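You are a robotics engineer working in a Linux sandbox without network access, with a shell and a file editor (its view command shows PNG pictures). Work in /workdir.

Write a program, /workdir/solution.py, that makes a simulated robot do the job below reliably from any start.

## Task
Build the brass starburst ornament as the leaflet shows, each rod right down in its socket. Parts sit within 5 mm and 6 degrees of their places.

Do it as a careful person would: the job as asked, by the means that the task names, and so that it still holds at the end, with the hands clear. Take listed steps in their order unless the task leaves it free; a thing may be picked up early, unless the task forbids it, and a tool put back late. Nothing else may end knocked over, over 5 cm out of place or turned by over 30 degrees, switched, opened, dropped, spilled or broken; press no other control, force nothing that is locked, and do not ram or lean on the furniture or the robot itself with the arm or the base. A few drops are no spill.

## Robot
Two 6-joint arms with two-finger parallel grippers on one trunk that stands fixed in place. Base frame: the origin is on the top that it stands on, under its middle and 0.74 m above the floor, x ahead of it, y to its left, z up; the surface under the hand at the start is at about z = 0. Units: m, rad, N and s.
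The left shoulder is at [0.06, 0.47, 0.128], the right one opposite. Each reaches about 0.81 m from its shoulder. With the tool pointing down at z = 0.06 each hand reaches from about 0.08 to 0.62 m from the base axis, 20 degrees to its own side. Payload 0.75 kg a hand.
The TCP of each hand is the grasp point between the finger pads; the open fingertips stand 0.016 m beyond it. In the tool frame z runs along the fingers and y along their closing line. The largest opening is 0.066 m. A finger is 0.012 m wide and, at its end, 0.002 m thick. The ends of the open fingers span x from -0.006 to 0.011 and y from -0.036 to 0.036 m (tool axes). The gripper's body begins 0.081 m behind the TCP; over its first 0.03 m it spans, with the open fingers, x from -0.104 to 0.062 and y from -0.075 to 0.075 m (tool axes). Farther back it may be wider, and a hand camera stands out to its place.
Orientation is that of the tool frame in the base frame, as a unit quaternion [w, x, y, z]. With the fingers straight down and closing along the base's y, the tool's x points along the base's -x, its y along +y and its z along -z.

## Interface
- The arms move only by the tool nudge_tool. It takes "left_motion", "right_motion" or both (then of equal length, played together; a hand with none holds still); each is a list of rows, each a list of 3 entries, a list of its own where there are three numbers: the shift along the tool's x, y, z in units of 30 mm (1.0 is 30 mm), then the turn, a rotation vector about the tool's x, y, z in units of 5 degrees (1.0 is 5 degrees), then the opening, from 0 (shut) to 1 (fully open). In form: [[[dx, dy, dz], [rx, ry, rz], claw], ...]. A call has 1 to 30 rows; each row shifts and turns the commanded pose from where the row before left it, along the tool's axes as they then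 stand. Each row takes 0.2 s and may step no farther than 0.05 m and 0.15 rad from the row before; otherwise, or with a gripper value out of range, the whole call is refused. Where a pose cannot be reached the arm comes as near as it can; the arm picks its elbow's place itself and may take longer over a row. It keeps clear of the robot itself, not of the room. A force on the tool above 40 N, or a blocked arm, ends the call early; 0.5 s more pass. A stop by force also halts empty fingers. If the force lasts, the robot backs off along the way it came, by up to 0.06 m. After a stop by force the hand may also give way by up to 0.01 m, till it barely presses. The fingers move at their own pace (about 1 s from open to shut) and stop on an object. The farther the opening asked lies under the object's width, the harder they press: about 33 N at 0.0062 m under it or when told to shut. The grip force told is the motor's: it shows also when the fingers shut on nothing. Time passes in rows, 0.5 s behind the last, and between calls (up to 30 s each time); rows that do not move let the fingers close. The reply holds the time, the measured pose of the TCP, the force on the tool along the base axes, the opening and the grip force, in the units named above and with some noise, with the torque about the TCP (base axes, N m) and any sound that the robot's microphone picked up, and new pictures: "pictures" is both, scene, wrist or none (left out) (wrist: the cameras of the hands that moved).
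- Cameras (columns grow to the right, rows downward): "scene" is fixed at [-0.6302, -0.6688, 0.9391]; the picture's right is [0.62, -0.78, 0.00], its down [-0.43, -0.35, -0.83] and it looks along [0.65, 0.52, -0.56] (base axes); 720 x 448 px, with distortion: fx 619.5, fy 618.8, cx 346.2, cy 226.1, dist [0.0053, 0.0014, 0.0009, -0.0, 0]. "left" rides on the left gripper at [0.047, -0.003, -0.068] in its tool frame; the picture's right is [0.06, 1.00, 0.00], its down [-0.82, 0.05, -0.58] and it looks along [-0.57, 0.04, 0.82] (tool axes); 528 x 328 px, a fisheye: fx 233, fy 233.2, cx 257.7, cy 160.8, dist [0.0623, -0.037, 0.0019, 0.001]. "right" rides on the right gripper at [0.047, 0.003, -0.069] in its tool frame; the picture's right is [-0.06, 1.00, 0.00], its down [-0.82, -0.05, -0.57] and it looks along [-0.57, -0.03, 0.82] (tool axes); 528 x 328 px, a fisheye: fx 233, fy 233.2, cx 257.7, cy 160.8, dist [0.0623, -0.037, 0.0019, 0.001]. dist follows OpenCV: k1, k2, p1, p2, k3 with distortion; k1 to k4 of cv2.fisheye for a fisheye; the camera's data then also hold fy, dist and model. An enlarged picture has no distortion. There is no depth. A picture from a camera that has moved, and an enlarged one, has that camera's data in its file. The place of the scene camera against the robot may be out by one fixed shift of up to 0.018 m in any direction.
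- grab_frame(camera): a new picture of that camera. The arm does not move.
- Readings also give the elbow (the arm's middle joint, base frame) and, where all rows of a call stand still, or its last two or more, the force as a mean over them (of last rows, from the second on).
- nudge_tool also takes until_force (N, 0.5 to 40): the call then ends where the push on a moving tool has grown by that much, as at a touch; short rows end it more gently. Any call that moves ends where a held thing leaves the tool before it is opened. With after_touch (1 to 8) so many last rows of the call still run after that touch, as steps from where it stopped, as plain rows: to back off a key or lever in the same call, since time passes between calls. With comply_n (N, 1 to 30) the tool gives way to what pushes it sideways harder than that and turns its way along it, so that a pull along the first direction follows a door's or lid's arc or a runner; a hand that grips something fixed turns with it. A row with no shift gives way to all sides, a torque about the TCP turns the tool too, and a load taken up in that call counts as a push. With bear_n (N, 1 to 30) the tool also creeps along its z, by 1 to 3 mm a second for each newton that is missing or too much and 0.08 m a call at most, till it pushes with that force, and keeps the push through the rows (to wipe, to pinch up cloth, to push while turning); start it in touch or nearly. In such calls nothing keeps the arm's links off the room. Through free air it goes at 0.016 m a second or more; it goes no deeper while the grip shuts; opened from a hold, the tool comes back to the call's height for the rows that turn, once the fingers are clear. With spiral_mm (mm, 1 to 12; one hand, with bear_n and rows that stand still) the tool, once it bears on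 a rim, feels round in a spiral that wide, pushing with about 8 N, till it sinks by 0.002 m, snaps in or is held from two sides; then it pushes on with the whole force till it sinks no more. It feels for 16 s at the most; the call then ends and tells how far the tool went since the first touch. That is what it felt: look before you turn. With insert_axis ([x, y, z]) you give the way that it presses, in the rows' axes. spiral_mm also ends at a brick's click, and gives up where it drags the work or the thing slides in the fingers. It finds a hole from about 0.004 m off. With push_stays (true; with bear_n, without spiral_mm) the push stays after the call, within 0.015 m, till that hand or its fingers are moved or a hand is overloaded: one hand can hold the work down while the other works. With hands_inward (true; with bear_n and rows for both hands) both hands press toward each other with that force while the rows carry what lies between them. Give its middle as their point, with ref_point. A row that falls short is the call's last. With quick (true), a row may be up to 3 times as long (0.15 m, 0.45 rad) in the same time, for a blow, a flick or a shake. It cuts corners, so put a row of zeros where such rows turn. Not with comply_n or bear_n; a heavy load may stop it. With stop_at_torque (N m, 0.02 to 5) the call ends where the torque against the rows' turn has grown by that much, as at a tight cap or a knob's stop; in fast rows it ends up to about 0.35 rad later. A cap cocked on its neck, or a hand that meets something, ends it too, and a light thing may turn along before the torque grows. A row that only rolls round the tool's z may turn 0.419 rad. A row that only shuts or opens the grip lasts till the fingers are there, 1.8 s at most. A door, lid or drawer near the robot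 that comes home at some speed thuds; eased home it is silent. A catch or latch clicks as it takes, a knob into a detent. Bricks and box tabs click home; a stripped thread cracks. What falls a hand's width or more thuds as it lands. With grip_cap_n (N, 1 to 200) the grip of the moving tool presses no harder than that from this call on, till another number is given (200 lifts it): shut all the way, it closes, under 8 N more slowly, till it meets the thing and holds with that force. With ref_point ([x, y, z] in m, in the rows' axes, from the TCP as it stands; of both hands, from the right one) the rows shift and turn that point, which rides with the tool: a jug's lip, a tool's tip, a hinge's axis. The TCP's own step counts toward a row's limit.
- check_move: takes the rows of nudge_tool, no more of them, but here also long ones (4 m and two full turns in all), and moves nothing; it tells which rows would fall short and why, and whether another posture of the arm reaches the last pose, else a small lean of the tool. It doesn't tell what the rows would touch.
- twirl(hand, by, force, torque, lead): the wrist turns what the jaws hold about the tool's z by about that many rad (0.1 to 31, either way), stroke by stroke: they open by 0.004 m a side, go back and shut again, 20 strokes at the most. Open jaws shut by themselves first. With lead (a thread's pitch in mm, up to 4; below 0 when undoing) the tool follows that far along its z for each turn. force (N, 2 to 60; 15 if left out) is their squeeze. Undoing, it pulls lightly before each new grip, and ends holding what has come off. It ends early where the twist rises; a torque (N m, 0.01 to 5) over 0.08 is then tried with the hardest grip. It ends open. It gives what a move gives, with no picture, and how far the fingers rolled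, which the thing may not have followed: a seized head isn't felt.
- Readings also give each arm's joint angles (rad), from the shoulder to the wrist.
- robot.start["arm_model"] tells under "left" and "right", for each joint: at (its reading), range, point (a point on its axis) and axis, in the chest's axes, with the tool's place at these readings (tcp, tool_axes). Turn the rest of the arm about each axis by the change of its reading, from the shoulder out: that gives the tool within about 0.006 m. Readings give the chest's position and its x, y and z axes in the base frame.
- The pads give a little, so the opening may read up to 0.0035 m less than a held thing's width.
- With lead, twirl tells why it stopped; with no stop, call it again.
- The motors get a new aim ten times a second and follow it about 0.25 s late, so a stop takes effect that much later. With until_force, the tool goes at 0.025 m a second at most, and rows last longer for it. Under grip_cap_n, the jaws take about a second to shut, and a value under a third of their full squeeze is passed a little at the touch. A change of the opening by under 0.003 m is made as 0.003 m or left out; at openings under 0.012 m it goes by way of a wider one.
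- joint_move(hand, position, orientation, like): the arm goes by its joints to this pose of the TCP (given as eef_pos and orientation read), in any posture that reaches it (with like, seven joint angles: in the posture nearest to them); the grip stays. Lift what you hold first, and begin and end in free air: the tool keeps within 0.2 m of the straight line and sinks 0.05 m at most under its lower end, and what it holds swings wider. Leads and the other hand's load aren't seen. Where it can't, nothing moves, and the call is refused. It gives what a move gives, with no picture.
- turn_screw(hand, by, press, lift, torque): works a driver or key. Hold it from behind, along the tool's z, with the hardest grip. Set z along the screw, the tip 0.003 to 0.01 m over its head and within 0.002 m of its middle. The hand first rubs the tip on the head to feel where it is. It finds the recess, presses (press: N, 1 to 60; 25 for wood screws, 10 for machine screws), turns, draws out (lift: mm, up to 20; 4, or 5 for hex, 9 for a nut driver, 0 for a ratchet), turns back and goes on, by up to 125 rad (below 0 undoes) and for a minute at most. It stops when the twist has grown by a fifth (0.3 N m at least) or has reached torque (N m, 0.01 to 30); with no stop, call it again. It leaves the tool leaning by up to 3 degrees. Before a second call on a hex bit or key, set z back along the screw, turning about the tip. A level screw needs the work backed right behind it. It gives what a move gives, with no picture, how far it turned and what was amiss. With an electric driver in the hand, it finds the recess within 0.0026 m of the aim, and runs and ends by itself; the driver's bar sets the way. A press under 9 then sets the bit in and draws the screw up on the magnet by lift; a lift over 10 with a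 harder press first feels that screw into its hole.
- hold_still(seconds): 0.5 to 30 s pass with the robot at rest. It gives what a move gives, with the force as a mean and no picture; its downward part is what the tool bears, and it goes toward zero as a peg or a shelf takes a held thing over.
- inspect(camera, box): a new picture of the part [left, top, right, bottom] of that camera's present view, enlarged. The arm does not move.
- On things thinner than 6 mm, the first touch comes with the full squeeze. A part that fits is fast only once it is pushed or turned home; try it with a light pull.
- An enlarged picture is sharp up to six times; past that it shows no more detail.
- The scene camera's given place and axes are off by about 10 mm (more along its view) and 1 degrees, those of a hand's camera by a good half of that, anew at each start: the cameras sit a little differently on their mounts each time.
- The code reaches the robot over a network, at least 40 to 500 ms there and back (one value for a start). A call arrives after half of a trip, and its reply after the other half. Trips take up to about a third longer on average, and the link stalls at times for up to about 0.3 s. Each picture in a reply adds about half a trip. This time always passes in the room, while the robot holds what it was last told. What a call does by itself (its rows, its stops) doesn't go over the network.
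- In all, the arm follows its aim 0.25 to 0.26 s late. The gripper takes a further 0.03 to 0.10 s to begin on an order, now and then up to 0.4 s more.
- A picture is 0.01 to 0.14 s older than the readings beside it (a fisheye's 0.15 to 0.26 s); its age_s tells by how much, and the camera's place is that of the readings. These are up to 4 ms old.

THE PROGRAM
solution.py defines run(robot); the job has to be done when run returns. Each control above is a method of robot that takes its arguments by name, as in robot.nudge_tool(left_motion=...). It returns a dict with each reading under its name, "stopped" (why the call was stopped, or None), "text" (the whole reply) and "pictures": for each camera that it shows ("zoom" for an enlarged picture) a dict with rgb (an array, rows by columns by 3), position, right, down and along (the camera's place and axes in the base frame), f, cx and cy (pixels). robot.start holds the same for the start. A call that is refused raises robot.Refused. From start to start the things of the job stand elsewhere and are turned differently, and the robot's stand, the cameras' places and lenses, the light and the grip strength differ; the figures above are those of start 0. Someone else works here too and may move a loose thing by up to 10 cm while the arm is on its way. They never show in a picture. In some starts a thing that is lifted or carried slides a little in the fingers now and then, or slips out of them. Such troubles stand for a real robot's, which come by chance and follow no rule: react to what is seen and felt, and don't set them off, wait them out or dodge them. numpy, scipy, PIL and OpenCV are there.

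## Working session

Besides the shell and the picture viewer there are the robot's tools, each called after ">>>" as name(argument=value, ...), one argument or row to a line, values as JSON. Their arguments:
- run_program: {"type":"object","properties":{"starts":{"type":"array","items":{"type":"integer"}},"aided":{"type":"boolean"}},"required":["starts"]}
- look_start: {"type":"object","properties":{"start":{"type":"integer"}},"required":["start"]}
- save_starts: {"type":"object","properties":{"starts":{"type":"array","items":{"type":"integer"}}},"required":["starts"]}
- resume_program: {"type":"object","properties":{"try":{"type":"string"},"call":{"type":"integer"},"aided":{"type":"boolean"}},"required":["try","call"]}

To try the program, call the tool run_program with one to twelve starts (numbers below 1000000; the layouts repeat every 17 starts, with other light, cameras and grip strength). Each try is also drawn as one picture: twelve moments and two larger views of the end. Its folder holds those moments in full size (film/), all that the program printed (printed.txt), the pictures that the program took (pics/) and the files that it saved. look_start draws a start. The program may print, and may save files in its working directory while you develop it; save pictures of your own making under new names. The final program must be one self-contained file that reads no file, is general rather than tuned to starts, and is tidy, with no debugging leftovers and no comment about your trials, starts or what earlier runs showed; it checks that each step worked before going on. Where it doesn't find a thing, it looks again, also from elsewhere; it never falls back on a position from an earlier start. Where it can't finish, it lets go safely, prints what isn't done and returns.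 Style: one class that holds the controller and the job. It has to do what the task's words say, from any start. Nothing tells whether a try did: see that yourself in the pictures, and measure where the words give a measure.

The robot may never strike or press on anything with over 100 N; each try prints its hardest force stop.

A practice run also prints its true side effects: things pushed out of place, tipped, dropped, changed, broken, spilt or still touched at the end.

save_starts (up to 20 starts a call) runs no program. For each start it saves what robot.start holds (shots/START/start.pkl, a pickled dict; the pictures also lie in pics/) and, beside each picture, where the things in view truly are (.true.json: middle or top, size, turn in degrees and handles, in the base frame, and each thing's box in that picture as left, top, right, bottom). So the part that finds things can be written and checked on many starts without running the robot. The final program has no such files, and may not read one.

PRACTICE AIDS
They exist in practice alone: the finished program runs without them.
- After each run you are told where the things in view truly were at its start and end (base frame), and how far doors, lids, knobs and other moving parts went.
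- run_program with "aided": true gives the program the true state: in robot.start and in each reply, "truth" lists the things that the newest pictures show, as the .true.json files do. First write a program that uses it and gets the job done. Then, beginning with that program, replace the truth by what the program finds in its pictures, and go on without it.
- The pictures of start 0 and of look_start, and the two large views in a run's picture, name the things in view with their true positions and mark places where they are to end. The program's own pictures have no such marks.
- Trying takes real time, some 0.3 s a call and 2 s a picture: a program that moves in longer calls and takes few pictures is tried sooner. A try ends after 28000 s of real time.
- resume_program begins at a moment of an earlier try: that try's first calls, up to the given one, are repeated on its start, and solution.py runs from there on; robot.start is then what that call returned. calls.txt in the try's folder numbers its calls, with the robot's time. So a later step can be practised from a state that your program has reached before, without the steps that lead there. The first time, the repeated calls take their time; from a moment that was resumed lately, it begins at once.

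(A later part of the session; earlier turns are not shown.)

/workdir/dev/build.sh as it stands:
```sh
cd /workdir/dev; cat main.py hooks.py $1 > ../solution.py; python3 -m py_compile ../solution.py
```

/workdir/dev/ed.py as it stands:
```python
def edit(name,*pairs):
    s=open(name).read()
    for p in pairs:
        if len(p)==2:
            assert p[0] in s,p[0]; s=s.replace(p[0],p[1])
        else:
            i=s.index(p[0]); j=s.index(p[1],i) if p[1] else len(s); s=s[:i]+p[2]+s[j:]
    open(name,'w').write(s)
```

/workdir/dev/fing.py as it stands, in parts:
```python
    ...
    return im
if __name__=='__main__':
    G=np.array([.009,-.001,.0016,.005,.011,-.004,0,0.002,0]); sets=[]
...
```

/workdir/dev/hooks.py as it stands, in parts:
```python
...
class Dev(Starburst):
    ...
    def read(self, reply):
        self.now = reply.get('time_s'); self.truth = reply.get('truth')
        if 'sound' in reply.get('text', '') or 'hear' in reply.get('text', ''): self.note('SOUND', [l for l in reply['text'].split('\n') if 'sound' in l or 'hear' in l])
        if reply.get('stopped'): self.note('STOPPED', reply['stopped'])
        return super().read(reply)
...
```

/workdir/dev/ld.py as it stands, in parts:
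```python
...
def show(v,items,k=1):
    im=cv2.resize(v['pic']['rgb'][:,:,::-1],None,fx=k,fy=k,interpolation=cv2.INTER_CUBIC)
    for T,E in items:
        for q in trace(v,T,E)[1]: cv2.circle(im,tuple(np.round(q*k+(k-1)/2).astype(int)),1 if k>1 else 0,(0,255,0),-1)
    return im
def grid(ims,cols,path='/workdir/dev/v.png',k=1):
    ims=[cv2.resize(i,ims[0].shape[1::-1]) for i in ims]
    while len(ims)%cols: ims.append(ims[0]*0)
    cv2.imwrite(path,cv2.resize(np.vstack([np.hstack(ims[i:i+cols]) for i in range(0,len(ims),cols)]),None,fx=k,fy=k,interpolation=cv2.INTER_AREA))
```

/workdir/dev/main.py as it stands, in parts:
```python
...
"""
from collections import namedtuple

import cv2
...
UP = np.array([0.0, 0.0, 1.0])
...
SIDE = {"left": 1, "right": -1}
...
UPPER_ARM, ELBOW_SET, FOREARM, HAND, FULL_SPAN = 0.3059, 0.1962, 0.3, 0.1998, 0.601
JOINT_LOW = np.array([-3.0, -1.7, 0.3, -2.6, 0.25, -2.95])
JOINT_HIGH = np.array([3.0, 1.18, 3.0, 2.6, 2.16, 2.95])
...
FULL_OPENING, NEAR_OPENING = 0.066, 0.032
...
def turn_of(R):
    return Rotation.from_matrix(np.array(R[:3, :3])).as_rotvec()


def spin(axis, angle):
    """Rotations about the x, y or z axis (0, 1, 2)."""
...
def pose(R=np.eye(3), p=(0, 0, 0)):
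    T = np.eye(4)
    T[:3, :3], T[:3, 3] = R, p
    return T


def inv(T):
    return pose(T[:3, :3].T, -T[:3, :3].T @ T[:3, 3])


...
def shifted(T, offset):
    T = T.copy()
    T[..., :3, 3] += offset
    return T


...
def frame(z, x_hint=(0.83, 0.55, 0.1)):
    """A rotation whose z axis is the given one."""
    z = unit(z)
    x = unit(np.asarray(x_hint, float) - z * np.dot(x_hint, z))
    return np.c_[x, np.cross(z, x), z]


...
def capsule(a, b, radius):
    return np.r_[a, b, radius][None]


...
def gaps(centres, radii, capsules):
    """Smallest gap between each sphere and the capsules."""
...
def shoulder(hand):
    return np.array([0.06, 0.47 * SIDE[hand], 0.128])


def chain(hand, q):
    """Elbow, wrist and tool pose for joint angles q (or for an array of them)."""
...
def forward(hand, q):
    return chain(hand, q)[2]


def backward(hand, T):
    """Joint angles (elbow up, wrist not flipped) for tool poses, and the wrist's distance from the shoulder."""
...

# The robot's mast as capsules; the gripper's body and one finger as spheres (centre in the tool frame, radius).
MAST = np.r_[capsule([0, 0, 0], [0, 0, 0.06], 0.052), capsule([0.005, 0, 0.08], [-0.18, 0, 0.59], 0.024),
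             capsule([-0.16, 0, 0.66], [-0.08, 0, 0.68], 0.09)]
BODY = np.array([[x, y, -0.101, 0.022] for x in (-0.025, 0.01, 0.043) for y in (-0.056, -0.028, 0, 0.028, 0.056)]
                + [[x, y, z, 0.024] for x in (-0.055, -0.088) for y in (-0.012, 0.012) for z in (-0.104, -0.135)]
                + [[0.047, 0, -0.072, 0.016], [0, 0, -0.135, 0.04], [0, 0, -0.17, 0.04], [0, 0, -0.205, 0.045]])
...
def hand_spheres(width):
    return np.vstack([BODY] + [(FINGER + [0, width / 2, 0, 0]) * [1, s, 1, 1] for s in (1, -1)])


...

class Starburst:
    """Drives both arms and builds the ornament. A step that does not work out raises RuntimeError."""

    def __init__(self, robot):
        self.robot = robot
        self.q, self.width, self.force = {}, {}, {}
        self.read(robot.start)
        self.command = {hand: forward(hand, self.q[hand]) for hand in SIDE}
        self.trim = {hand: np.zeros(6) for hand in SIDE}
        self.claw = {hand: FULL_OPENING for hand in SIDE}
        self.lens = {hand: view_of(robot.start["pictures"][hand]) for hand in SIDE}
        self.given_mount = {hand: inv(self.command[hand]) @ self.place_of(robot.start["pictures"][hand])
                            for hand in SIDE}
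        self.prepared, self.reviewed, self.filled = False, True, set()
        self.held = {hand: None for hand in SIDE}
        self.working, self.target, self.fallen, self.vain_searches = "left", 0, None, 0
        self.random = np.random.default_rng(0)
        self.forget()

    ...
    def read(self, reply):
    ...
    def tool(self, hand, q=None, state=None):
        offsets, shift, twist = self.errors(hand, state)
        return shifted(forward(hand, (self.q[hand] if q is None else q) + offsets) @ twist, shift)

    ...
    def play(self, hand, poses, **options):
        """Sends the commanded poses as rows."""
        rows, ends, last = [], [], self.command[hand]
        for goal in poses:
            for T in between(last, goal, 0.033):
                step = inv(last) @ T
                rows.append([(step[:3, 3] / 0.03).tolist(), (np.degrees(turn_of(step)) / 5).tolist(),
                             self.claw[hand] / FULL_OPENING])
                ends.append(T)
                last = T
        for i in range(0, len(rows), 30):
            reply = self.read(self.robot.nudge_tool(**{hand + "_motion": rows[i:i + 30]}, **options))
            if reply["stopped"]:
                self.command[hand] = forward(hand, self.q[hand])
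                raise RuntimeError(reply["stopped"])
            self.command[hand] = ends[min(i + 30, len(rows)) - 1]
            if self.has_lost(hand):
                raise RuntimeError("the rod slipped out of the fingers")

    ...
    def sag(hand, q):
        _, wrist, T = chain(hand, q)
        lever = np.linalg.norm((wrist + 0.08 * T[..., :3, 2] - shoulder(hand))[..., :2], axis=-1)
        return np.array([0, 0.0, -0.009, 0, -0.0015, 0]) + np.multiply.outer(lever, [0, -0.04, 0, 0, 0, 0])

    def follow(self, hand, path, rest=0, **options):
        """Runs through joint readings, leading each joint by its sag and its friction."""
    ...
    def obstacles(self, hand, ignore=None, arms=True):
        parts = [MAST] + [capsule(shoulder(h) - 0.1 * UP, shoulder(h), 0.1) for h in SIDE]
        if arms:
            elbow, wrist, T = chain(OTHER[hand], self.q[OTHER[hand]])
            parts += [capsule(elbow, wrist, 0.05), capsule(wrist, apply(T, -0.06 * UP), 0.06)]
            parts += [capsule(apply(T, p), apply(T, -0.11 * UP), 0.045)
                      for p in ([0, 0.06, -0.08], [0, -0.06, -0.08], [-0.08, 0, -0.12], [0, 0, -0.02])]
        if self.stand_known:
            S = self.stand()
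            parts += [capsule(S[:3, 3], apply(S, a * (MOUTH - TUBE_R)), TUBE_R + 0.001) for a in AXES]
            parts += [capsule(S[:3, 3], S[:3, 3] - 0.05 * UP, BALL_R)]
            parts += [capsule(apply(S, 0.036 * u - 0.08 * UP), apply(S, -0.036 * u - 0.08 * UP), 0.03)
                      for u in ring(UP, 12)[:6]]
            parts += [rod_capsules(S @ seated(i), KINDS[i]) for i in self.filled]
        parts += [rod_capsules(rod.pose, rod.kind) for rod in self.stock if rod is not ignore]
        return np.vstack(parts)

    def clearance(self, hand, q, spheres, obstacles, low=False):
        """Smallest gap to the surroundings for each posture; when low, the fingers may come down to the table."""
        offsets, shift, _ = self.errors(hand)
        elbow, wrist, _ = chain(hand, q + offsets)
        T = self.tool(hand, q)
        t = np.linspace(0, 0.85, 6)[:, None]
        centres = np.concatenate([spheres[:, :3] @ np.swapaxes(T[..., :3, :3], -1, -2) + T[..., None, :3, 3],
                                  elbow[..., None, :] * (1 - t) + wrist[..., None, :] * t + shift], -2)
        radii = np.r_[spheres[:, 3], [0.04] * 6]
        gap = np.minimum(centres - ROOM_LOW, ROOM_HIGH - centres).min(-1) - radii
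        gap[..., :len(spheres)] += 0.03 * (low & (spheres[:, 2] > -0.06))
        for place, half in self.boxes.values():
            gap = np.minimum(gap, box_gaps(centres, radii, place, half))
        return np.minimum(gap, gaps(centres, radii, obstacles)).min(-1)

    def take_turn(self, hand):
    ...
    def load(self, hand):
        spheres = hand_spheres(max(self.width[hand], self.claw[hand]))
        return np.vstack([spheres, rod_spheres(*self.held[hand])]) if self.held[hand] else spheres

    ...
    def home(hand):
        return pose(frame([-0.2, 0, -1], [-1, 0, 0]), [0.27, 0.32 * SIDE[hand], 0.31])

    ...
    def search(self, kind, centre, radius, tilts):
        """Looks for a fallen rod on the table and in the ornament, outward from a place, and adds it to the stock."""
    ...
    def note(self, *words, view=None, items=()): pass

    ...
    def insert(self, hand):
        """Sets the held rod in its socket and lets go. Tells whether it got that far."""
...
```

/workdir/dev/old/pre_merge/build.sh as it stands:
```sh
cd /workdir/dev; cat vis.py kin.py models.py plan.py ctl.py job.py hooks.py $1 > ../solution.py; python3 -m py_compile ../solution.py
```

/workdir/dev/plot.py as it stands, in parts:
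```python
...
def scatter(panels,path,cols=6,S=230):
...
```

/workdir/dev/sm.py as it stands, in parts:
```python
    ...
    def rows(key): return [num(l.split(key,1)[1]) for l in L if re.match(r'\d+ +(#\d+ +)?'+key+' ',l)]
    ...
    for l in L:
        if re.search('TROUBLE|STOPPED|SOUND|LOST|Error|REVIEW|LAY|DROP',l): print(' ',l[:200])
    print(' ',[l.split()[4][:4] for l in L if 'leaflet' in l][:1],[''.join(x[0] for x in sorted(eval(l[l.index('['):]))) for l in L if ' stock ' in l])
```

```bash
cd /workdir/dev; cat > exp8.py <<'E'
def experiment(s):
    hand='left'
    T = s.home(hand); x, y, z, w = Rotation.from_matrix(T[:3, :3]).as_quat()
    s.read(s.robot.joint_move(hand=hand, position=T[:3, 3].tolist(), orientation=[w, x, y, z], like=np.insert(backward(hand, T)[0], 2, 0).tolist()))
    s.command[hand]=T
    real=s.robot.nudge_tool
    class R:
        def __getattr__(_,k): return getattr(robot0,k)
        def nudge_tool(_,**k):
            c=robot0.check_move(left_motion=k['left_motion'])
            r=robot0.nudge_tool(**k)
            if show[0]:
                print('CHECK',list(c), c['text'][:700]); print('TEXT',[l for l in r['text'].split('\n') if not l.startswith(('left_','right_','chest'))], r['stopped'],[k for k in r if not k.startswith(('left_','right_'))])
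            return r
    robot0=s.robot; s.robot=R(); show=[False]
    def go(q):
        q=np.array(q); n=int(abs(q-s.q[hand]).max()/.06)+1
        s.follow(hand,np.linspace(s.q[hand],q,n+1)[1:],rest=1)
        print('aim',q,'got',s.q[hand],'tcp',s.tool(hand)[:3,3]*1000,'cmd',s.command[hand][:3,3]*1000)
    go([1.9,0.08,1.35,-0.74,1.9,0.9]); show[0]=True
    go([2.65,-0.02,2.26,-0.29,1.44,2.73])
    go([2.56,0.06,2.46,-0.33,1.19,2.75])
    s.play(hand,[s.command[hand]]*2); print(s.q[hand])
    show[0]=False
    go([2.65,-0.02,2.26,-0.29,1.44,2.73])
    go([1.9,0.08,1.35,-0.74,1.9,0.9])
E
sh build.sh exp8.py
```

```text
(no output)
```

>>> run_program(
  starts=[112],
)

```text
start 112: the program ran to its end; ended at 32 s after 17 calls; force stops 0; side effects: none; picture: runs/027_start112/film.png
truly, at the start (base frame, m): starburst stand middle [0.257, 0.084, 0.076], turned 76.0 degrees; long gold-tipped rod middle [0.396, 0.367, 0.083], turned -88.0 degrees; black-tipped rod middle [0.334, 0.421, 0.071], turned -88.0 degrees; black-tipped rod middle [0.338, 0.309, 0.071], turned -88.0 degrees; black-tipped rod middle [0.4, 0.255, 0.071], turned -88.0 degrees; black-tipped rod middle [0.32, -0.29, 0.071], turned -102.0 degrees; black-tipped rod middle [0.39, -0.248, 0.071], turned -102.0 degrees; black-tipped rod middle [0.367, -0.357, 0.071], turned -102.0 degrees; short white-tipped rod middle [0.336, 0.365, 0.058], turned -88.0 degrees; short white-tipped rod middle [0.394, 0.423, 0.058], turned -88.0 degrees; short white-tipped rod middle [0.398, 0.311, 0.058], turned -88.0 degrees; short white-tipped rod middle [0.332, -0.235, 0.058], turned -102.0 degrees; short white-tipped rod middle [0.297, -0.4, 0.058], turned -102.0 degrees; short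 white-tipped rod middle [0.379, -0.302, 0.058], turned -102.0 degrees; oak rod block middle [0.367, 0.338, 0.02], turned -88.0 degrees; oak rod block middle [0.344, -0.324, 0.02], turned -102.0 degrees
truly, at the end (base frame, m): starburst stand middle [0.257, 0.084, 0.076], turned 76.0 degrees; long gold-tipped rod middle [0.396, 0.367, 0.083], turned -88.0 degrees; black-tipped rod middle [0.334, 0.421, 0.071], turned -88.0 degrees; black-tipped rod middle [0.338, 0.309, 0.071], turned -88.0 degrees; black-tipped rod middle [0.4, 0.255, 0.071], turned -88.0 degrees; black-tipped rod middle [0.32, -0.29, 0.071], turned -102.0 degrees; black-tipped rod middle [0.39, -0.248, 0.071], turned -102.0 degrees; black-tipped rod middle [0.367, -0.357, 0.071], turned -102.0 degrees; short white-tipped rod middle [0.336, 0.365, 0.058], turned -88.0 degrees; short white-tipped rod middle [0.394, 0.423, 0.058], turned -88.0 degrees; short white-tipped rod middle [0.398, 0.311, 0.058], turned -88.0 degrees; short white-tipped rod middle [0.332, -0.235, 0.058], turned -102.0 degrees; short white-tipped rod middle [0.297, -0.4, 0.058], turned -102.0 degrees; short white-tipped rod middle [0.379, -0.302, 0.058], turned -102.0 degrees; oak rod block middle [0.344, -0.324, 0.02], turned -102.0 degrees
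aim [ 1.9   0.08  1.35 -0.74  1.9   0.9 ] got [ 1.9   0.09  1.34 -0.73  1.9   0.9 ] tcp [ 71.57 109.12 316.56] cmd [ 70.51 109.73 323.9 ]
CHECK ['stopped', 'text', 'every row is in reach', 'pictures'] every row is in reach
TEXT ['time_s: 14.6', "left joints allow a turn about the tool's z of: [5.585, -0.349]"] None ['stopped', 'text', 'time_s', "left joints allow a turn about the tool's z of", 'chest position', 'chest axes', 'pictures']
CHECK ['stopped', 'text', 'every row is in reach', 'pictures'] every row is in reach
TEXT ['time_s: 16.3', "left joints allow a turn about the tool's z of: [5.76, -0.175]"] None ['stopped', 'text', 'time_s', "left joints allow a turn about the tool's z of", 'chest position', 'chest axes', 'pictures']
aim [ 2.65 -0.02  2.26 -0.29  1.44  2.73] got [ 2.65 -0.02  2.26 -0.29  1.43  2.73] tcp [-84.1  328.59  76.69] cmd [-84.6  329.75  81.19]
CHECK ['stopped', 'text', 'left hand would fall short', 'pictures'] left hand would fall short: row 4, 5 (row 4: the arm would meet the robot's body; short by 0.015 m and 0.017 rad; no clear posture reaches the last pose from here; it does with the tool turned by [0.157, 0.175, 0.105] rad about the base axes)
TEXT ['time_s: 18.3', "left hand out of reach, approached as far as the arm can: row 4 (row 4: the arm would meet the robot's body; short by 0.015 m and 0.017 rad)", "left joints allow a turn about the tool's z of: [5.76, -0.175]"] None ['stopped', 'text', 'time_s', 'left hand out of reach, approached as far as the arm can', "left joints allow a turn about the tool's z of", 'chest position', 'chest axes', 'pictures']
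aim [ 2.56  0.06  2.46 -0.33  1.19  2.75] got [ 2.6   0.03  2.37 -0.31  1.28  2.75] tcp [-58.88 329.89  39.41] cmd [-35.03 334.45  17.48]
CHECK ['stopped', 'text', 'every row is in reach', 'pictures'] every row is in reach
TEXT ['time_s: 20.0', "left joints allow a turn about the tool's z of: [5.76, -0.175]"] None ['stopped', 'text', 'time_s', "left joints allow a turn about the tool's z of", 'chest position', 'chest axes', 'pictures']
[ 2.6   0.03  2.37 -0.31  1.28  2.75]
aim [ 2.65 -0.02  2.26 -0.29  1.44  2.73] got [ 2.67 -0.02  2.17 -0.29  1.51  2.72] tcp [-102.14  323.46   98.83] cmd [-88.7  327.54  83.72]
aim [ 1.9   0.08  1.35 -0.74  1.9   0.9 ] got [ 1.95  0.12  1.2  -0.75  1.99  0.87] tcp [ 49.79 107.71 344.44] cmd [ 73.75 110.47 323.95]
real 18 cpu 0
```

```bash
cd /workdir/dev; cat > exp9.py <<'E'
def experiment(s):
    import re
    out=[]
    for hand in SIDE:
        T = s.home(hand); x, y, z, w = Rotation.from_matrix(T[:3, :3]).as_quat()
        s.read(s.robot.joint_move(hand=hand, position=T[:3, 3].tolist(), orientation=[w, x, y, z], like=np.insert(backward(hand, T)[0], 2, 0).tolist()))
        s.command[hand]=T
    rng=np.random.default_rng(int(abs(s.robot.start['left_eef_pos'][0])*1e4))
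    while len(out)<900:
        hand=('left','right')[rng.integers(2)]
        p=np.array([rng.uniform(-.2,.3),rng.uniform(-.2,.62)*SIDE[hand],0.012])
        d=spin(2,rng.uniform(0,6.3))@spin(1,np.radians(rng.choice([0,15,30,45,60])))@UP
        T=pose(frame(-d)@spin(2,rng.uniform(0,6.3)),p)
        P=np.array([shifted(T,UP*h) for h in np.linspace(.24,0,17)])
        q,span=backward(hand,P)
        if (span>FULL_SPAN).any() or (q<JOINT_LOW).any() or (q>JOINT_HIGH).any() or abs(np.diff(q,axis=0)).max()>.4: continue
        q0=backward(hand,s.command[hand])[0]
        Q=np.vstack([np.linspace(q0,q[0],14)[1:-1],q]); P=forward(hand,Q); last=s.command[hand]; rows=[]
        for T in P:
            st=inv(last)@T; rows.append([(st[:3,3]/.03).tolist(),(np.degrees(turn_of(st))/5).tolist(),.4]); last=T
        try: t=s.robot.check_move(**{hand+'_motion':rows})['text']
        except s.robot.Refused as e: t='REFUSED '+str(e)
        out.append((hand,Q,t))
    pickle.dump(out,open('probe.pkl','wb'))
E
sh build.sh exp9.py
```

```text
(no output)
```

>>> run_program(
  starts=[112,3],
)

```text
start 112: the program ran to its end; ended at 341 s after 902 calls; force stops 0; side effects: none; picture: runs/028_start112/film.png
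truly, at the start (base frame, m): starburst stand middle [0.257, 0.084, 0.076], turned 76.0 degrees; long gold-tipped rod middle [0.396, 0.367, 0.083], turned -88.0 degrees; black-tipped rod middle [0.334, 0.421, 0.071], turned -88.0 degrees; black-tipped rod middle [0.338, 0.309, 0.071], turned -88.0 degrees; black-tipped rod middle [0.4, 0.255, 0.071], turned -88.0 degrees; black-tipped rod middle [0.32, -0.29, 0.071], turned -102.0 degrees; black-tipped rod middle [0.39, -0.248, 0.071], turned -102.0 degrees; black-tipped rod middle [0.367, -0.357, 0.071], turned -102.0 degrees; short white-tipped rod middle [0.336, 0.365, 0.058], turned -88.0 degrees; short white-tipped rod middle [0.394, 0.423, 0.058], turned -88.0 degrees; short white-tipped rod middle [0.398, 0.311, 0.058], turned -88.0 degrees; short white-tipped rod middle [0.332, -0.235, 0.058], turned -102.0 degrees; short white-tipped rod middle [0.297, -0.4, 0.058], turned -102.0 degrees; short white-tipped rod middle [0.379, -0.302, 0.058], turned -102.0 degrees; oak rod block middle [0.367, 0.338, 0.02], turned -88.0 degrees; oak rod block middle [0.344, -0.324, 0.02], turned -102.0 degrees
truly, at the end (base frame, m): starburst stand middle [0.257, 0.084, 0.076], turned 76.0 degrees; long gold-tipped rod middle [0.396, 0.367, 0.083], turned -88.0 degrees; black-tipped rod middle [0.334, 0.421, 0.071], turned -88.0 degrees; black-tipped rod middle [0.338, 0.309, 0.071], turned -88.0 degrees; black-tipped rod middle [0.4, 0.255, 0.071], turned -88.0 degrees; black-tipped rod middle [0.32, -0.29, 0.071], turned -102.0 degrees; black-tipped rod middle [0.39, -0.248, 0.071], turned -102.0 degrees; black-tipped rod middle [0.367, -0.357, 0.071], turned -102.0 degrees; short white-tipped rod middle [0.336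, 0.365, 0.058], turned -88.0 degrees; short white-tipped rod middle [0.394, 0.423, 0.058], turned -88.0 degrees; short white-tipped rod middle [0.398, 0.311, 0.058], turned -88.0 degrees; short white-tipped rod middle [0.332, -0.235, 0.058], turned -102.0 degrees; short white-tipped rod middle [0.297, -0.4, 0.058], turned -102.0 degrees; short white-tipped rod middle [0.379, -0.302, 0.058], turned -102.0 degrees; oak rod block middle [0.344, -0.324, 0.02], turned -102.0 degrees; oak rod block middle [0.367, 0.338, 0.02], turned -88.0 degrees
real 310 cpu 4

start 3: the program ran to its end; ended at 102 s after 902 calls; force stops 0; side effects: none; picture: runs/028_start3/film.png
truly, at the start (base frame, m): starburst stand middle [0.266, -0.022, 0.076], turned -132.0 degrees; long gold-tipped rod middle [0.32, 0.359, 0.083], turned -81.0 degrees; black-tipped rod middle [0.252, 0.404, 0.071], turned -81.0 degrees; black-tipped rod middle [0.27, 0.294, 0.071], turned -81.0 degrees; black-tipped rod middle [0.338, 0.248, 0.071], turned -81.0 degrees; black-tipped rod middle [0.274, -0.291, 0.071], turned -84.0 degrees; black-tipped rod middle [0.327, -0.229, 0.071], turned -84.0 degrees; black-tipped rod middle [0.34, -0.34, 0.071], turned -84.0 degrees; short white-tipped rod middle [0.261, 0.349, 0.058], turned -81.0 degrees; short white-tipped rod middle [0.311, 0.414, 0.058], turned -81.0 degrees; short white-tipped rod middle [0.329, 0.303, 0.058], turned -81.0 degrees; short white-tipped rod middle [0.268, -0.235, 0.058], turned -84.0 degrees; short white-tipped rod middle [0.286, -0.402, 0.058], turned -84.0 degrees; short white-tipped rod middle [0.334, -0.284, 0.058], turned -84.0 degrees; oak rod block middle [0.307, -0.316, 0.02], turned -84.0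 degrees; oak rod block middle [0.295, 0.326, 0.02], turned -81.0 degrees
truly, at the end (base frame, m): starburst stand middle [0.266, -0.022, 0.076], turned -132.0 degrees; long gold-tipped rod middle [0.32, 0.359, 0.083], turned -81.0 degrees; black-tipped rod middle [0.252, 0.404, 0.071], turned -81.0 degrees; black-tipped rod middle [0.27, 0.294, 0.071], turned -81.0 degrees; black-tipped rod middle [0.338, 0.248, 0.071], turned -81.0 degrees; black-tipped rod middle [0.274, -0.291, 0.071], turned -84.0 degrees; black-tipped rod middle [0.327, -0.229, 0.071], turned -84.0 degrees; black-tipped rod middle [0.34, -0.34, 0.071], turned -84.0 degrees; short white-tipped rod middle [0.261, 0.349, 0.058], turned -81.0 degrees; short white-tipped rod middle [0.311, 0.414, 0.058], turned -81.0 degrees; short white-tipped rod middle [0.329, 0.303, 0.058], turned -81.0 degrees; short white-tipped rod middle [0.268, -0.235, 0.058], turned -84.0 degrees; short white-tipped rod middle [0.286, -0.402, 0.058], turned -84.0 degrees; short white-tipped rod middle [0.334, -0.284, 0.058], turned -84.0 degrees; oak rod block middle [0.295, 0.326, 0.02], turned -81.0 degrees; oak rod block middle [0.307, -0.316, 0.02], turned -84.0 degrees
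real 194 cpu 3
```

```bash
cd /workdir/dev; cp clean_023.py ../solution.py; cat > pr.py <<'E'
import sys,glob,pickle,re,numpy as np,collections
src=open('main.py').read(); exec(src[:src.index('class Starburst')])
np.set_printoptions(precision=3,suppress=True,linewidth=220)
O=sum([pickle.load(open(f,'rb')) for f in glob.glob('/workdir/runs/028*/probe.pkl')],[])
C=collections.Counter(); D=[]
for hand,Q,t in O:
    m=re.search(r'\(row (\d+): ([^;]*); short by ([\d.]+) m and ([\d.]+)',t)
    why=m.group(2) if m else t[:40]; C[why]+=1
    D.append((hand,Q,int(m.group(1))-1 if m else None,why,float(m.group(3)) if m else 0))
pickle.dump(D,open('probe.pkl','wb'))
print(C)
import matplotlib; matplotlib.use('Agg'); import matplotlib.pyplot as plt
f,ax=plt.subplots(1,2,figsize=(13,9))
for hand,Q,k,why,s in D:
    a=ax[hand=='right']
    if k is None: p=forward(hand,Q[-1])[:3,3]; a.plot(p[0],p[1]*SIDE[hand],'.',c='0.7')
    elif k>=12: p=forward(hand,Q[k])[:3,3]; a.scatter(p[0],p[1]*SIDE[hand],c=[p[2]],vmin=0,vmax=.2,cmap='jet',marker='o' if 'body' in why else 'x')
for a in ax: a.set_aspect(1); a.grid()
plt.tight_layout(); plt.savefig('v.png',dpi=85)
E
python3 pr.py
```

```text
Counter({'every row is in reach': 1008, "the arm would meet the robot's body": 792})Traceback (most recent call last):
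  File "/workdir/dev/pr.py", line 12, in <module>
    import matplotlib; matplotlib.use('Agg'); import matplotlib.pyplot as plt
    ^^^^^^^^^^^^^^^^^
ModuleNotFoundError: No module named 'matplotlib'
```

```bash
cd /workdir/dev; python3 - <<'E'
import pickle,numpy as np,cv2
src=open('main.py').read(); exec(src[:src.index('class Starburst')])
D=pickle.load(open('probe.pkl','rb'))
im=np.full((900,1200,3),255,np.uint8)
def px(p,h): return int((p[0]+.25)*1000+600*(h=='right')), int((0.65-p[1]*SIDE[h])*1000)
for h in SIDE:
    for x in np.arange(-.2,.31,.1): cv2.line(im,px([x,-.25*SIDE[h]],h),px([x,.65*SIDE[h]],h),(220,220,220) if abs(x)>.01 else (0,0,0))
    for y in np.arange(-.2,.61,.1): cv2.line(im,px([-.25,y*SIDE[h]],h),px([.33,y*SIDE[h]],h),(220,220,220) if abs(y)>.01 else (0,0,0))
    cv2.circle(im,px(shoulder(h),h),100,(0,0,0))
n=0
for hand,Q,k,why,s in D:
    if k is None: cv2.circle(im,px(forward(hand,Q[-1])[:3,3],hand),3,(120,120,120),-1)
    elif k>=12:
        p=forward(hand,Q[k])[:3,3]; c=cv2.applyColorMap(np.uint8([[min(p[2]/.2,1)*255]]),cv2.COLORMAP_JET)[0,0]
        cv2.circle(im,px(p,hand),6,c.tolist(),-1)
    else: n+=1
print('fail on the way',n)
cv2.imwrite('v.png',im)
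E
```

```text
fail on the way 107
```

View /workdir/dev/v.png

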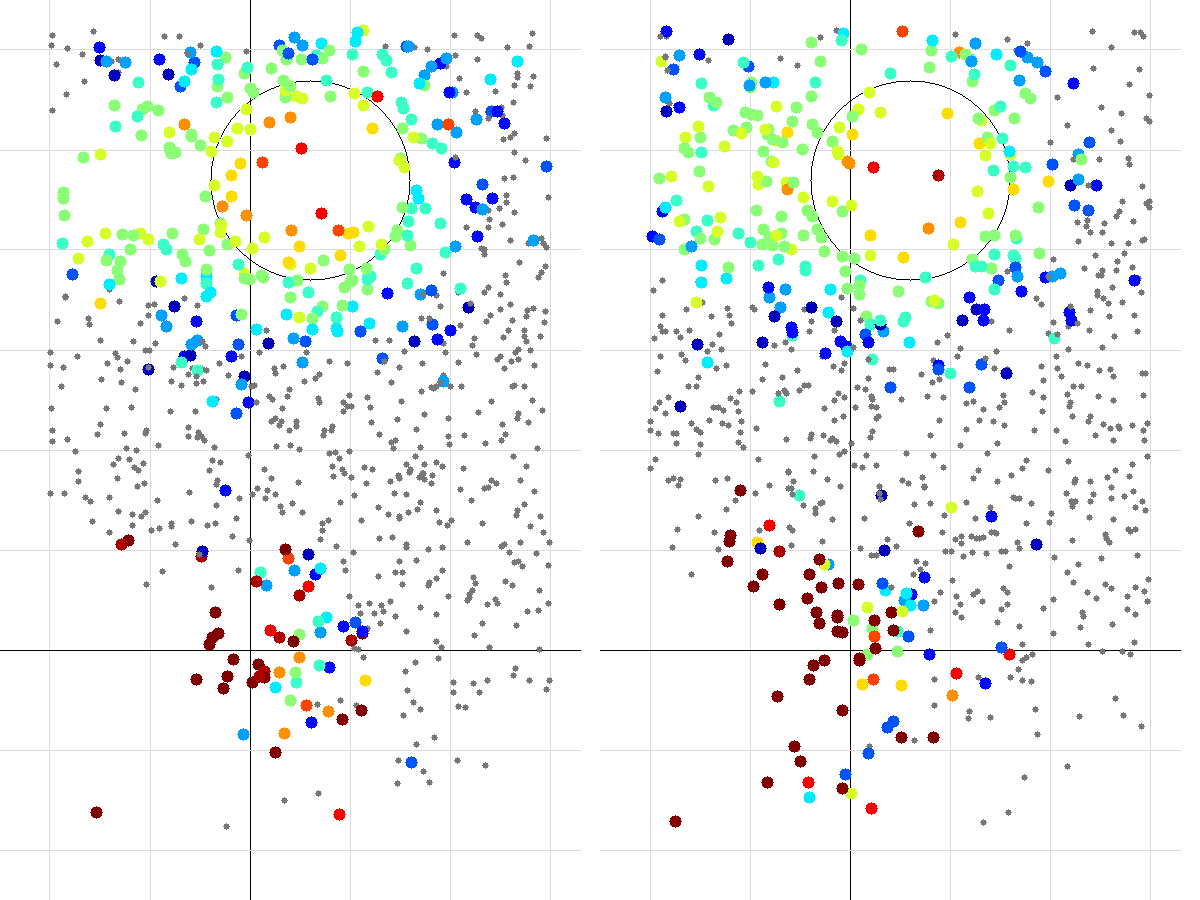

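```bash
cd /workdir/dev; cat > pf.py <<'E'
import pickle,numpy as np
src=open('main.py').read(); exec(src[:src.index('class Starburst')])
np.set_printoptions(precision=3,suppress=True,linewidth=220)
D=pickle.load(open('probe.pkl','rb'))
sp=hand_spheres(.4*.066)
def balls(hand,q):
    e,w,T=chain(hand,q); t=np.linspace(0,.85,6)[:,None]
    c=np.concatenate([sp[:,:3]@np.swapaxes(T[...,:3,:3],-1,-2)+T[...,None,:3,3], e[...,None,:]*(1-t)+w[...,None,:]*t],-2)
    return c*[1,SIDE[hand],1]
R=np.r_[sp[:,3],[.04]*6]
bad=np.array([balls(h,Q[k]) for h,Q,k,w,s in D if k is not None]); short=np.array([s for h,Q,k,w,s in D if k is not None])
bq=np.array([Q[k] for h,Q,k,w,s in D if k is not None]); bh=[h for h,Q,k,w,s in D if k is not None]
ok=np.array([balls(h,Q[-1 if k is None else k-1]) for h,Q,k,w,s in D if k!=0])
def parts(c,caps): return np.array([gaps(c,R,cp[None]).min(-1) for cp in caps])
if __name__=='__main__':
    caps=np.vstack([MAST,capsule(shoulder('left')-.1*UP,shoulder('left'),.1)])
    gb=parts(bad,caps); go=parts(ok,caps)
    for j in range(len(caps)):
        b=gb.min(0)[gb.argmin(0)==j]; o=go.min(0)[go.argmin(0)==j]
        print(j,len(b),'bad gap pct',np.percentile(b,[5,50,90,99,100]) if len(b) else '', len(o),'ok gap pct',np.percentile(o,[0,1,10]) if len(o) else '')
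    for i in np.argsort(-gb.min(0)):
        if gb[:,i].argmin()<3 and gb[:,i].min()>0.006:
            e,w,T=chain(bh[i],bq[i]); print(gb[:,i],short[i],bh[i],bq[i],'tcp',T[:3,3],'wrist',w)
E
python3 pf.py | head -40
```

```text
0 37 bad gap pct [-0.031 -0.015 -0.001  0.004  0.005] 439 ok gap pct [-0.032 -0.021 -0.002]
1 215 bad gap pct [-0.041 -0.018 -0.001  0.008  0.01 ] 242 ok gap pct [-0.038 -0.029 -0.013]
2 0 bad gap pct  0 ok gap pct 
3 540 bad gap pct [-0.057 -0.023  0.037  0.086  0.106] 1119 ok gap pct [-0.07  -0.056 -0.038]
[0.15  0.01  0.162 0.166] 0.006 right [ 1.658 -0.044  1.739  0.742  1.097 -1.147] tcp [-0.096 -0.064  0.252] wrist [ 0.03  -0.127  0.393]
[0.122 0.01  0.128 0.166] 0.004 right [1.627 0.219 1.229 0.241 1.59  0.104] tcp [-0.013 -0.032  0.252] wrist [ 0.036 -0.05   0.445]
[0.094 0.009 0.183 0.166] 0.008 left [1.592 0.154 1.484 0.208 1.018 2.258] tcp [ 0.014 -0.027  0.222] wrist [0.052 0.066 0.395]
[0.026 0.007 0.307 0.166] 0.006 left [1.342 0.438 1.425 0.811 1.345 2.481] tcp [ 0.03  -0.023  0.147] wrist [0.166 0.014 0.288]
[0.067 0.007 0.264 0.166] 0.019 left [1.455 0.162 1.682 0.769 0.886 2.675] tcp [ 0.009 -0.027  0.192] wrist [0.106 0.076 0.333]
[0.155 0.006 0.156 0.166] 0.011 right [1.525 0.466 0.879 0.638 2.032 0.783] tcp [-0.027 -0.04   0.277] wrist [0.082 0.01  0.437]
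```

```bash
cd /workdir/dev; cat > pf2.py <<'E'
from pf import *
import itertools
base=np.vstack([MAST,capsule(shoulder('left')-.1*UP,shoulder('left'),.1)])
gb=parts(bad,base); go=parts(ok,base).min(0)
sel=gb.argmin(0)==3; B=bad[sel]; gB=gb.min(0)[sel]
res=[]
for x0,x1,z,dy in itertools.product((-.24,-.2,-.16,-.12),(-.04,0,.06),(-.04,-.02,0,.02,.04),(0,.02,.04,.06)):
    caps=np.vstack([capsule([x0,.47+s*dy,z],[x1,.47+s*dy,z],0) for s in (1,-1)])
    g=parts(B,caps).min(0); need=gB>.006
    r=np.sort(g[need])[-1]-.006
    lost=((parts(ok,caps).min(0)-r<0)&(go>0)).sum()
    res.append((lost,x0,x1,z,dy,round(r,3)))
res.sort(); print(*res[:8],sep='\n'); print([r for r in res if r[4]==0][:4]); print((go<0).sum(),len(go))
for i in np.argsort(-gB):
    e,w,T=chain(np.array(bh)[sel][i],bq[sel][i])
    if gB[i]>.004 and T[0,3]>0: print(round(gB[i],3),short[sel][i],T[:3,3],T[:3,2],bq[sel][i])
E
python3 pf2.py
```

```text
(np.int64(274), -0.12, 0.06, 0.04, 0, np.float64(0.127))
(np.int64(277), -0.16, 0.06, 0.04, 0, np.float64(0.127))
(np.int64(279), -0.24, 0.06, 0.04, 0, np.float64(0.127))
(np.int64(279), -0.2, 0.06, 0.04, 0, np.float64(0.127))
(np.int64(287), -0.12, 0.06, 0.02, 0, np.float64(0.136))
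(np.int64(289), -0.16, 0.06, 0.02, 0, np.float64(0.136))
(np.int64(291), -0.24, 0.06, 0.02, 0, np.float64(0.136))
(np.int64(291), -0.2, 0.06, 0.02, 0, np.float64(0.136))
[(np.int64(274), -0.12, 0.06, 0.04, 0, np.float64(0.127)), (np.int64(277), -0.16, 0.06, 0.04, 0, np.float64(0.127)), (np.int64(279), -0.24, 0.06, 0.04, 0, np.float64(0.127)), (np.int64(279), -0.2, 0.06, 0.04, 0, np.float64(0.127))]
551 1800
0.028 0.005 [0.207 0.518 0.057] [-0.321 -0.383 -0.866] [-0.532 -0.118  2.432  0.173  1.33   1.55 ]
0.024 0.014 [0.17  0.566 0.072] [-0.368 -0.338 -0.866] [-0.73  -0.156  2.406  0.006  1.414 -2.121]
0.023 0.007 [ 0.229 -0.496  0.057] [ 0.08   0.862 -0.5  ] [-0.914  0.138  2.482  0.636  1.453 -2.339]
0.018 0.015 [ 0.034 -0.318  0.057] [ 0.394 -0.308 -0.866] [ 2.028 -0.141  2.456 -0.227  1.312 -0.821]
0.012 0.014 [0.036 0.335 0.072] [-0.454  0.542 -0.707] [ 1.302 -0.048  2.429  0.299  1.502  0.969]
0.012 0.015 [ 0.202 -0.486  0.042] [-0.266 -0.824 -0.5  ] [ 0.651  0.187  2.501 -0.523  1.432 -1.294]
0.011 0.004 [ 0.015 -0.315  0.042] [ 0.02  -0.258 -0.966] [ 1.802 -0.238  2.533  0.045  1.106  1.695]
0.011 0.007 [ 0.144 -0.361  0.087] [-0.491 -0.095 -0.866] [ 0.612 -0.269  2.455  0.208  1.444  0.78 ]
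0.01 0.01 [0.17  0.355 0.057] [ 0.186  0.464 -0.866] [ 1.232 -0.197  2.515 -0.354  1.253  2.401]
0.007 0.004 [ 0.211 -0.376  0.057] [ 0.562 -0.659 -0.5  ] [ 1.401  0.092  2.557 -0.742  1.392 -0.815]
0.006 0.016 [0.216 0.451 0.027] [-0.254 -0.431 -0.866] [-0.313 -0.105  2.563  0.377  1.121  1.269]
0.006 0.003 [0.254 0.526 0.027] [ 0.229 -0.121 -0.966] [-0.498 -0.343  2.692  0.352  0.676 -1.807]
0.006 0.009 [ 0.285 -0.369  0.027] [ 0.557 -0.436 -0.707] [ 1.027  0.024  2.584 -1.018  0.97  -2.018]
0.005 0.005 [ 0.089 -0.284  0.027] [ 0.855 -0.136 -0.5  ] [ 2.16   0.265  2.465 -0.71   1.346 -2.066]
```

```bash
cd /workdir/dev; cat > pf3.py <<'E'
from pf import *
import itertools
base=np.vstack([MAST,capsule(shoulder('left')-.1*UP,shoulder('left'),.1)])
gb=parts(bad,base); go=parts(ok,base).min(0)
sel=(gb.argmin(0)==3)&(bad[:,len(BODY),0]<0); B=bad[sel]; gB=gb.min(0)[sel]
res=[]
for x0,z,dy in itertools.product((-.24,-.2,-.16,-.12),(-.04,-.02,0,.02,.04),(0,.03,.06)):
    caps=np.vstack([capsule([x0,.47+s*dy,z],[0,.47+s*dy,z],0) for s in (1,-1)])
    g=parts(B,caps).min(0); need=gB>.006
    r=np.sort(g[need])[-3]-.006
    lost=((parts(ok,caps).min(0)-r<0)&(go>0)).sum()
    res.append((int(lost),x0,z,dy,round(float(r),3)))
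res.sort(); print(*res[:5],sep='\n'); print([r for r in res if r[3]==0][:4])
print(np.percentile([s for h,Q,k,w,s in D if k is not None],[0,1,10]))
E
python3 pf3.py; cat > ot.py <<'E'
import sys,glob,pickle,re,numpy as np
src=open('main.py').read(); exec(src[:src.index('class Starburst')])
np.set_printoptions(precision=1,suppress=True,linewidth=220)
for d in ('026_start7','026_start15'):
    M=pickle.load(open(f'/workdir/runs/{d}/moves.pkl','rb'))
    print(d,[l.split()[0]+l[l.index('('):][:6] for l in open(f'/workdir/runs/{d}/notes.txt') if 'STOPPED' in l])
    for hand in SIDE:
        R=np.array([[m[0],*( (forward(hand,m[4])[:3,3]-forward(hand,m[3][-1])[:3,3])*1e3)] for m in M if m[1]==hand and len(m[3])>8])
        print(hand,[(int(c[0,0]),round(float(np.median(c[:,3])),1)) for c in np.array_split(R,10)])
E
python3 ot.py; sed -n '/^def gaps/,/^def box_gaps/p' main.py; cat final.py
```

```text
(93, -0.16, 0.04, 0.03, 0.06)
(98, -0.24, 0.04, 0.03, 0.06)
(98, -0.2, 0.04, 0.03, 0.06)
(101, -0.16, 0.02, 0.03, 0.075)
(103, -0.24, 0.02, 0.03, 0.075)
[(103, -0.12, 0, 0, 0.109), (111, -0.12, 0.02, 0, 0.095), (114, -0.12, -0.02, 0, 0.125), (121, -0.16, 0, 0, 0.109)]
[0.003 0.004 0.005]
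026_start7 ['235(left ', '2234(left ', '2352(left ']
left [(47, -6.2), (256, -1.1), (490, 0.4), (631, 0.1), (717, 1.2), (824, 1.0), (2111, 1.2), (2229, -1.6), (2334, 0.7), (2451, -3.1)]
right [(123, -5.8), (707, -5.8), (930, -4.8), (1036, -7.2), (1126, -6.8), (1223, -11.3), (1300, -9.2), (1456, -9.4), (1789, -6.2), (1882, -5.9)]
026_start15 ['1826(left ', '1893(left ', '2136(left ']
left [(38, -7.8), (264, -8.9), (480, -4.6), (1093, -9.2), (1263, -8.1), (1455, -6.1), (1615, -3.8), (1897, -0.0), (2043, -2.0), (2183, -0.9)]
right [(130, -7.7), (604, -10.3), (713, -9.0), (866, -9.3), (933, -10.0), (995, -4.9), (1462, -6.3), (1589, -3.6), (1670, -2.7), (1747, -3.0)]
def gaps(centres, radii, capsules):
    """Smallest gap between each sphere and the capsules."""
    A, D = capsules[:, :3], capsules[:, 3:6] - capsules[:, :3]
    square = (D * D).sum(1) + 1e-12
    along = centres @ D.T - (A * D).sum(1)
    t = np.clip(along / square, 0, 1)
    apart = (centres * centres).sum(-1)[..., None] - 2 * centres @ A.T + (A * A).sum(1) - 2 * t * along + t * t * square
    return (np.sqrt(np.maximum(apart, 0)) - capsules[:, 6]).min(-1) - radii


def box_gaps(centres, radii, place, half):
import re, ast, sys
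src = open('main.py').read().rstrip() + '\n\n\ndef run(robot):\n    Starburst(robot).build()\n'
text = '\n'.join(l.rstrip() for l in src.split('\n') if not re.search(r'self\.note\(|def note\(|self\.last = ', l))
text = re.sub(r'\n\n\n+(    )', r'\n\n\1', text)
open(sys.argv[1], 'w').write(text)
tree = ast.parse(text)
loads = {n.id for n in ast.walk(tree) if isinstance(n, ast.Name) and isinstance(n.ctx, ast.Load)} | {n.attr for n in ast.walk(tree) if isinstance(n, ast.Attribute) and isinstance(n.ctx, ast.Load)}
for n in ast.walk(tree):
    if isinstance(n, ast.FunctionDef):
        if n.name not in loads and n.name not in ('run', '__init__'): print('unused function', n.name)
        used = {m.id for m in ast.walk(n) if isinstance(m, ast.Name) and isinstance(m.ctx, ast.Load)}
        for v in ({m.id for m in ast.walk(n) if isinstance(m, ast.Name) and isinstance(m.ctx, ast.Store)} | {a.arg for a in n.args.args}) - used - {'_'}: print('unused', v, 'in', n.name)
    if isinstance(n, ast.Attribute) and isinstance(n.ctx, ast.Store) and n.attr not in loads: print('unused attr', n.attr)
for n in tree.body:
    if isinstance(n, ast.Assign):
        for m in ast.walk(n):
            if isinstance(m, ast.Name) and isinstance(m.ctx, ast.Store) and m.id not in loads: print('unused const', m.id)
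print(len(text.split('\n')), 'lines; over 120:', [i + 1 for i, l in enumerate(text.split('\n')) if len(l) > 120])
```

```bash
cd /workdir/dev; grep -n "MAST" main.py; python3 - <<'E'
from ed import edit
edit('main.py',
("""from collections import namedtuple
""","""import re
from collections import namedtuple
"""),
("""# The robot's mast as capsules; the gripper's body and one finger as spheres (centre in the tool frame, radius).
MAST = np.r_[capsule([0, 0, 0], [0, 0, 0.06], 0.052), capsule([0.005, 0, 0.08], [-0.18, 0, 0.59], 0.024),
             capsule([-0.16, 0, 0.66], [-0.08, 0, 0.68], 0.09)]
""","""# The robot's mast, the arms' feet and the boxes behind them, as capsules.
TRUNK = np.vstack([capsule([0, 0, 0], [0, 0, 0.06], 0.052), capsule([0.005, 0, 0.08], [-0.18, 0, 0.59], 0.024),
                   capsule([-0.16, 0, 0.66], [-0.08, 0, 0.68], 0.09)]
                  + [capsule(shoulder(hand) - 0.1 * UP, shoulder(hand), 0.1) for hand in SIDE]
                  + [capsule([-0.2, y, 0.04], [0, y, 0.04], 0.06) for y in (-0.5, -0.44, 0.44, 0.5)])

# The gripper's body and one finger as spheres (centre in the tool frame, radius).
"""),
("""        parts = [MAST] + [capsule(shoulder(h) - 0.1 * UP, shoulder(h), 0.1) for h in SIDE]
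""","""        parts = [TRUNK]
"""),
("""        self.claw = {hand: FULL_OPENING for hand in SIDE}
        self.lens""","""        self.barred = {hand: [] for hand in SIDE}
        self.claw = {hand: FULL_OPENING for hand in SIDE}
        self.lens"""),
('''        """Sends the commanded poses as rows."""
''','''        """Sends the commanded poses as rows, unless one would fall short: that posture is avoided from then on."""
'''),
("""            reply = self.read(self.robot.nudge_tool(**{hand + "_motion": rows[i:i + 30]}, **options))
            if reply["stopped"]:
                self.command[hand] = forward(hand, self.q[hand])
""","""            motion = {hand + "_motion": rows[i:i + 30]}
            short = re.search(r"fall short: row (\\d+)", self.robot.check_move(**motion)["text"])
            if short:
                self.barred[hand].append(backward(hand, ends[i + int(short[1]) - 1])[0])
                self.note("SHORT", hand, self.barred[hand][-1], self.robot.check_move(**motion)["text"])
                raise RuntimeError("the arm cannot go that way")
            reply = self.read(self.robot.nudge_tool(**motion, **options))
            if reply["stopped"]:
                self.command[hand] = forward(hand, self.q[hand] + self.sag(hand, self.q[hand]))
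"""),
("""        return np.minimum(gap, gaps(centres, radii, obstacles)).min(-1)
""","""        gap = np.minimum(gap, gaps(centres, radii, obstacles)).min(-1)
        for posture in self.barred[hand]:
            gap = np.minimum(gap, 0.1 * np.linalg.norm(q - posture, axis=-1) - 0.02)
        return gap
"""))
edit('hooks.py',("        if reply.get('stopped'): self.note","        if 'out of reach' in reply.get('text', ''): self.note('SHORT AFTER ALL', [l for l in reply['text'].split('\\n') if 'reach' in l])\n        if reply.get('stopped'): self.note"))
edit('sm.py',("TROUBLE|","TROUBLE|SHORT|"))
E
grep -n "MAST\|TRUNK\|\*\*options\|options" main.py; sed -n '/^def steep/,/^# /p' main.py | head; cat ld.py
```

```text
221:MAST = np.r_[capsule([0, 0, 0], [0, 0, 0.06], 0.052), capsule([0.005, 0, 0.08], [-0.18, 0, 0.59], 0.024),
841:        parts = [MAST] + [capsule(shoulder(h) - 0.1 * UP, shoulder(h), 0.1) for h in SIDE]
222:TRUNK = np.vstack([capsule([0, 0, 0], [0, 0, 0.06], 0.052), capsule([0.005, 0, 0.08], [-0.18, 0, 0.59], 0.024),
784:    def play(self, hand, poses, **options):
801:            reply = self.read(self.robot.nudge_tool(**motion, **options))
818:    def follow(self, hand, path, rest=0, **options):
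826:        self.play(hand, forward(hand, np.array(aims + aims[-1:] * rest)), **options)
828:    def glide(self, hand, T, step=0.01, **options):
830:        self.follow(hand, self.joints(hand, between(self.tool(hand), T, step))[0], **options)
846:    def set_claw(self, hand, width, **options):
848:        self.play(hand, [self.command[hand]] * 3, **options)
853:        parts = [TRUNK]
def steep(excess):
    """A cost that is 1 where a margin is just kept, and grows quickly beyond."""
    return np.exp(np.minimum(excess / 0.005, 20))


# The arms
import pickle,json,glob,itertools,time,sys
exec(open('/workdir/dev/main.py').read())
np.set_printoptions(precision=2,suppress=True,linewidth=220)
class R_: pass
def load(run):
    d=glob.glob('/workdir/runs/'+run+'*')[0]; L=pickle.load(open(d+'/log.pkl','rb')); n=int(d.split('start')[1])%17
    r=R_(); r.start=pickle.load(open(f'/workdir/shots/{n}/start.pkl','rb')); s=Starburst(r)
    return s,{e['n']:e for e in L}
def restore(s,e):
    s.__dict__.update(pickle.loads(pickle.dumps({k:v for k,v in e.items() if k not in('n','words','pic','items')})))
    p=dict(e['pic']); p['rgb']=cv2.imdecode(p['rgb'],1); v=view_of(p); v['pic']=p; return v
def show(v,items,k=1):
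    im=cv2.resize(v['pic']['rgb'][:,:,::-1],None,fx=k,fy=k,interpolation=cv2.INTER_CUBIC)
    for T,E in items:
        for q in trace(v,T,E)[1]: cv2.circle(im,tuple(np.round(q*k+(k-1)/2).astype(int)),1 if k>1 else 0,(0,255,0),-1)
    return im
def grid(ims,cols,path='/workdir/dev/v.png',k=1):
    ims=[cv2.resize(i,ims[0].shape[1::-1]) for i in ims]
    while len(ims)%cols: ims.append(ims[0]*0)
    cv2.imwrite(path,cv2.resize(np.vstack([np.hstack(ims[i:i+cols]) for i in range(0,len(ims),cols)]),None,fx=k,fy=k,interpolation=cv2.INTER_AREA))
```

```bash
cd /workdir/dev; sed -i 's/, \*\*options//' main.py; grep -c options main.py; ls; awk '$2>1715 && $2<1732' ../runs/026_start112/calls.txt; grep -l "log.pkl" exp*.py; sed -n '/^def view_of/,/^def project/p' main.py
```

```text
0
ba.py
base.py
base2.py
build.sh
cam.py
cases.pkl
clean.py
clean_018.py
clean_023.py
dv.py
e1.py
e2.py
ed.py
err.pkl
err.py
err2.py
err3.py
exp1.py
exp2.py
exp3.py
exp4.py
exp5.py
exp6.py
exp7.py
exp8.py
exp9.py
ff.py
final.py
fing.py
fric.py
fric2.py
geo.pkl
geo.py
hooks.py
inn.py
lay.py
ld.py
lib.py
m0.png
m1.png
m2.png
main.py
main_023.py
merge.py
mk.py
mont.py
old
ot.py
pf.py
pf2.py
pf3.py
plantest.py
plot.py
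pr.py
probe.pkl
pt.py
reach.py
rep.py
resume.txt
rodgeo.py
room.py
sheet.py
sm.py
st.py
t.py
t2.py
tr.py
v.png
v1.png
813 1718.5 s nudge_tool
814 1722.9 s nudge_tool
815 1723.3 s inspect
816 1730.7 s nudge_tool
817 1731.1 s inspect
exp5.py
def view_of(picture, blur=0.8):
    """A picture's lens with its log colours, gradients and glare."""
    rgb = cv2.GaussianBlur(np.asarray(picture["rgb"], np.float32), (0, 0), blur)
    glare = np.float32(rgb.min(2) > 238)
    rgb = rgb * (110 / max(float(np.mean(rgb)), 30)) + 15
    root = 2 * np.sqrt(rgb)
    view = {k: picture.get(k) for k in ("f", "cx", "cy", "dist", "model")}
    view.update(fy=picture.get("fy", picture["f"]), size=np.array(rgb.shape[1::-1]), log=np.log(rgb), glare=glare,
                gx=cv2.Sobel(root, -1, 1, 0) / 8, gy=cv2.Sobel(root, -1, 0, 1) / 8)
    return view


def project(view, Y):
```

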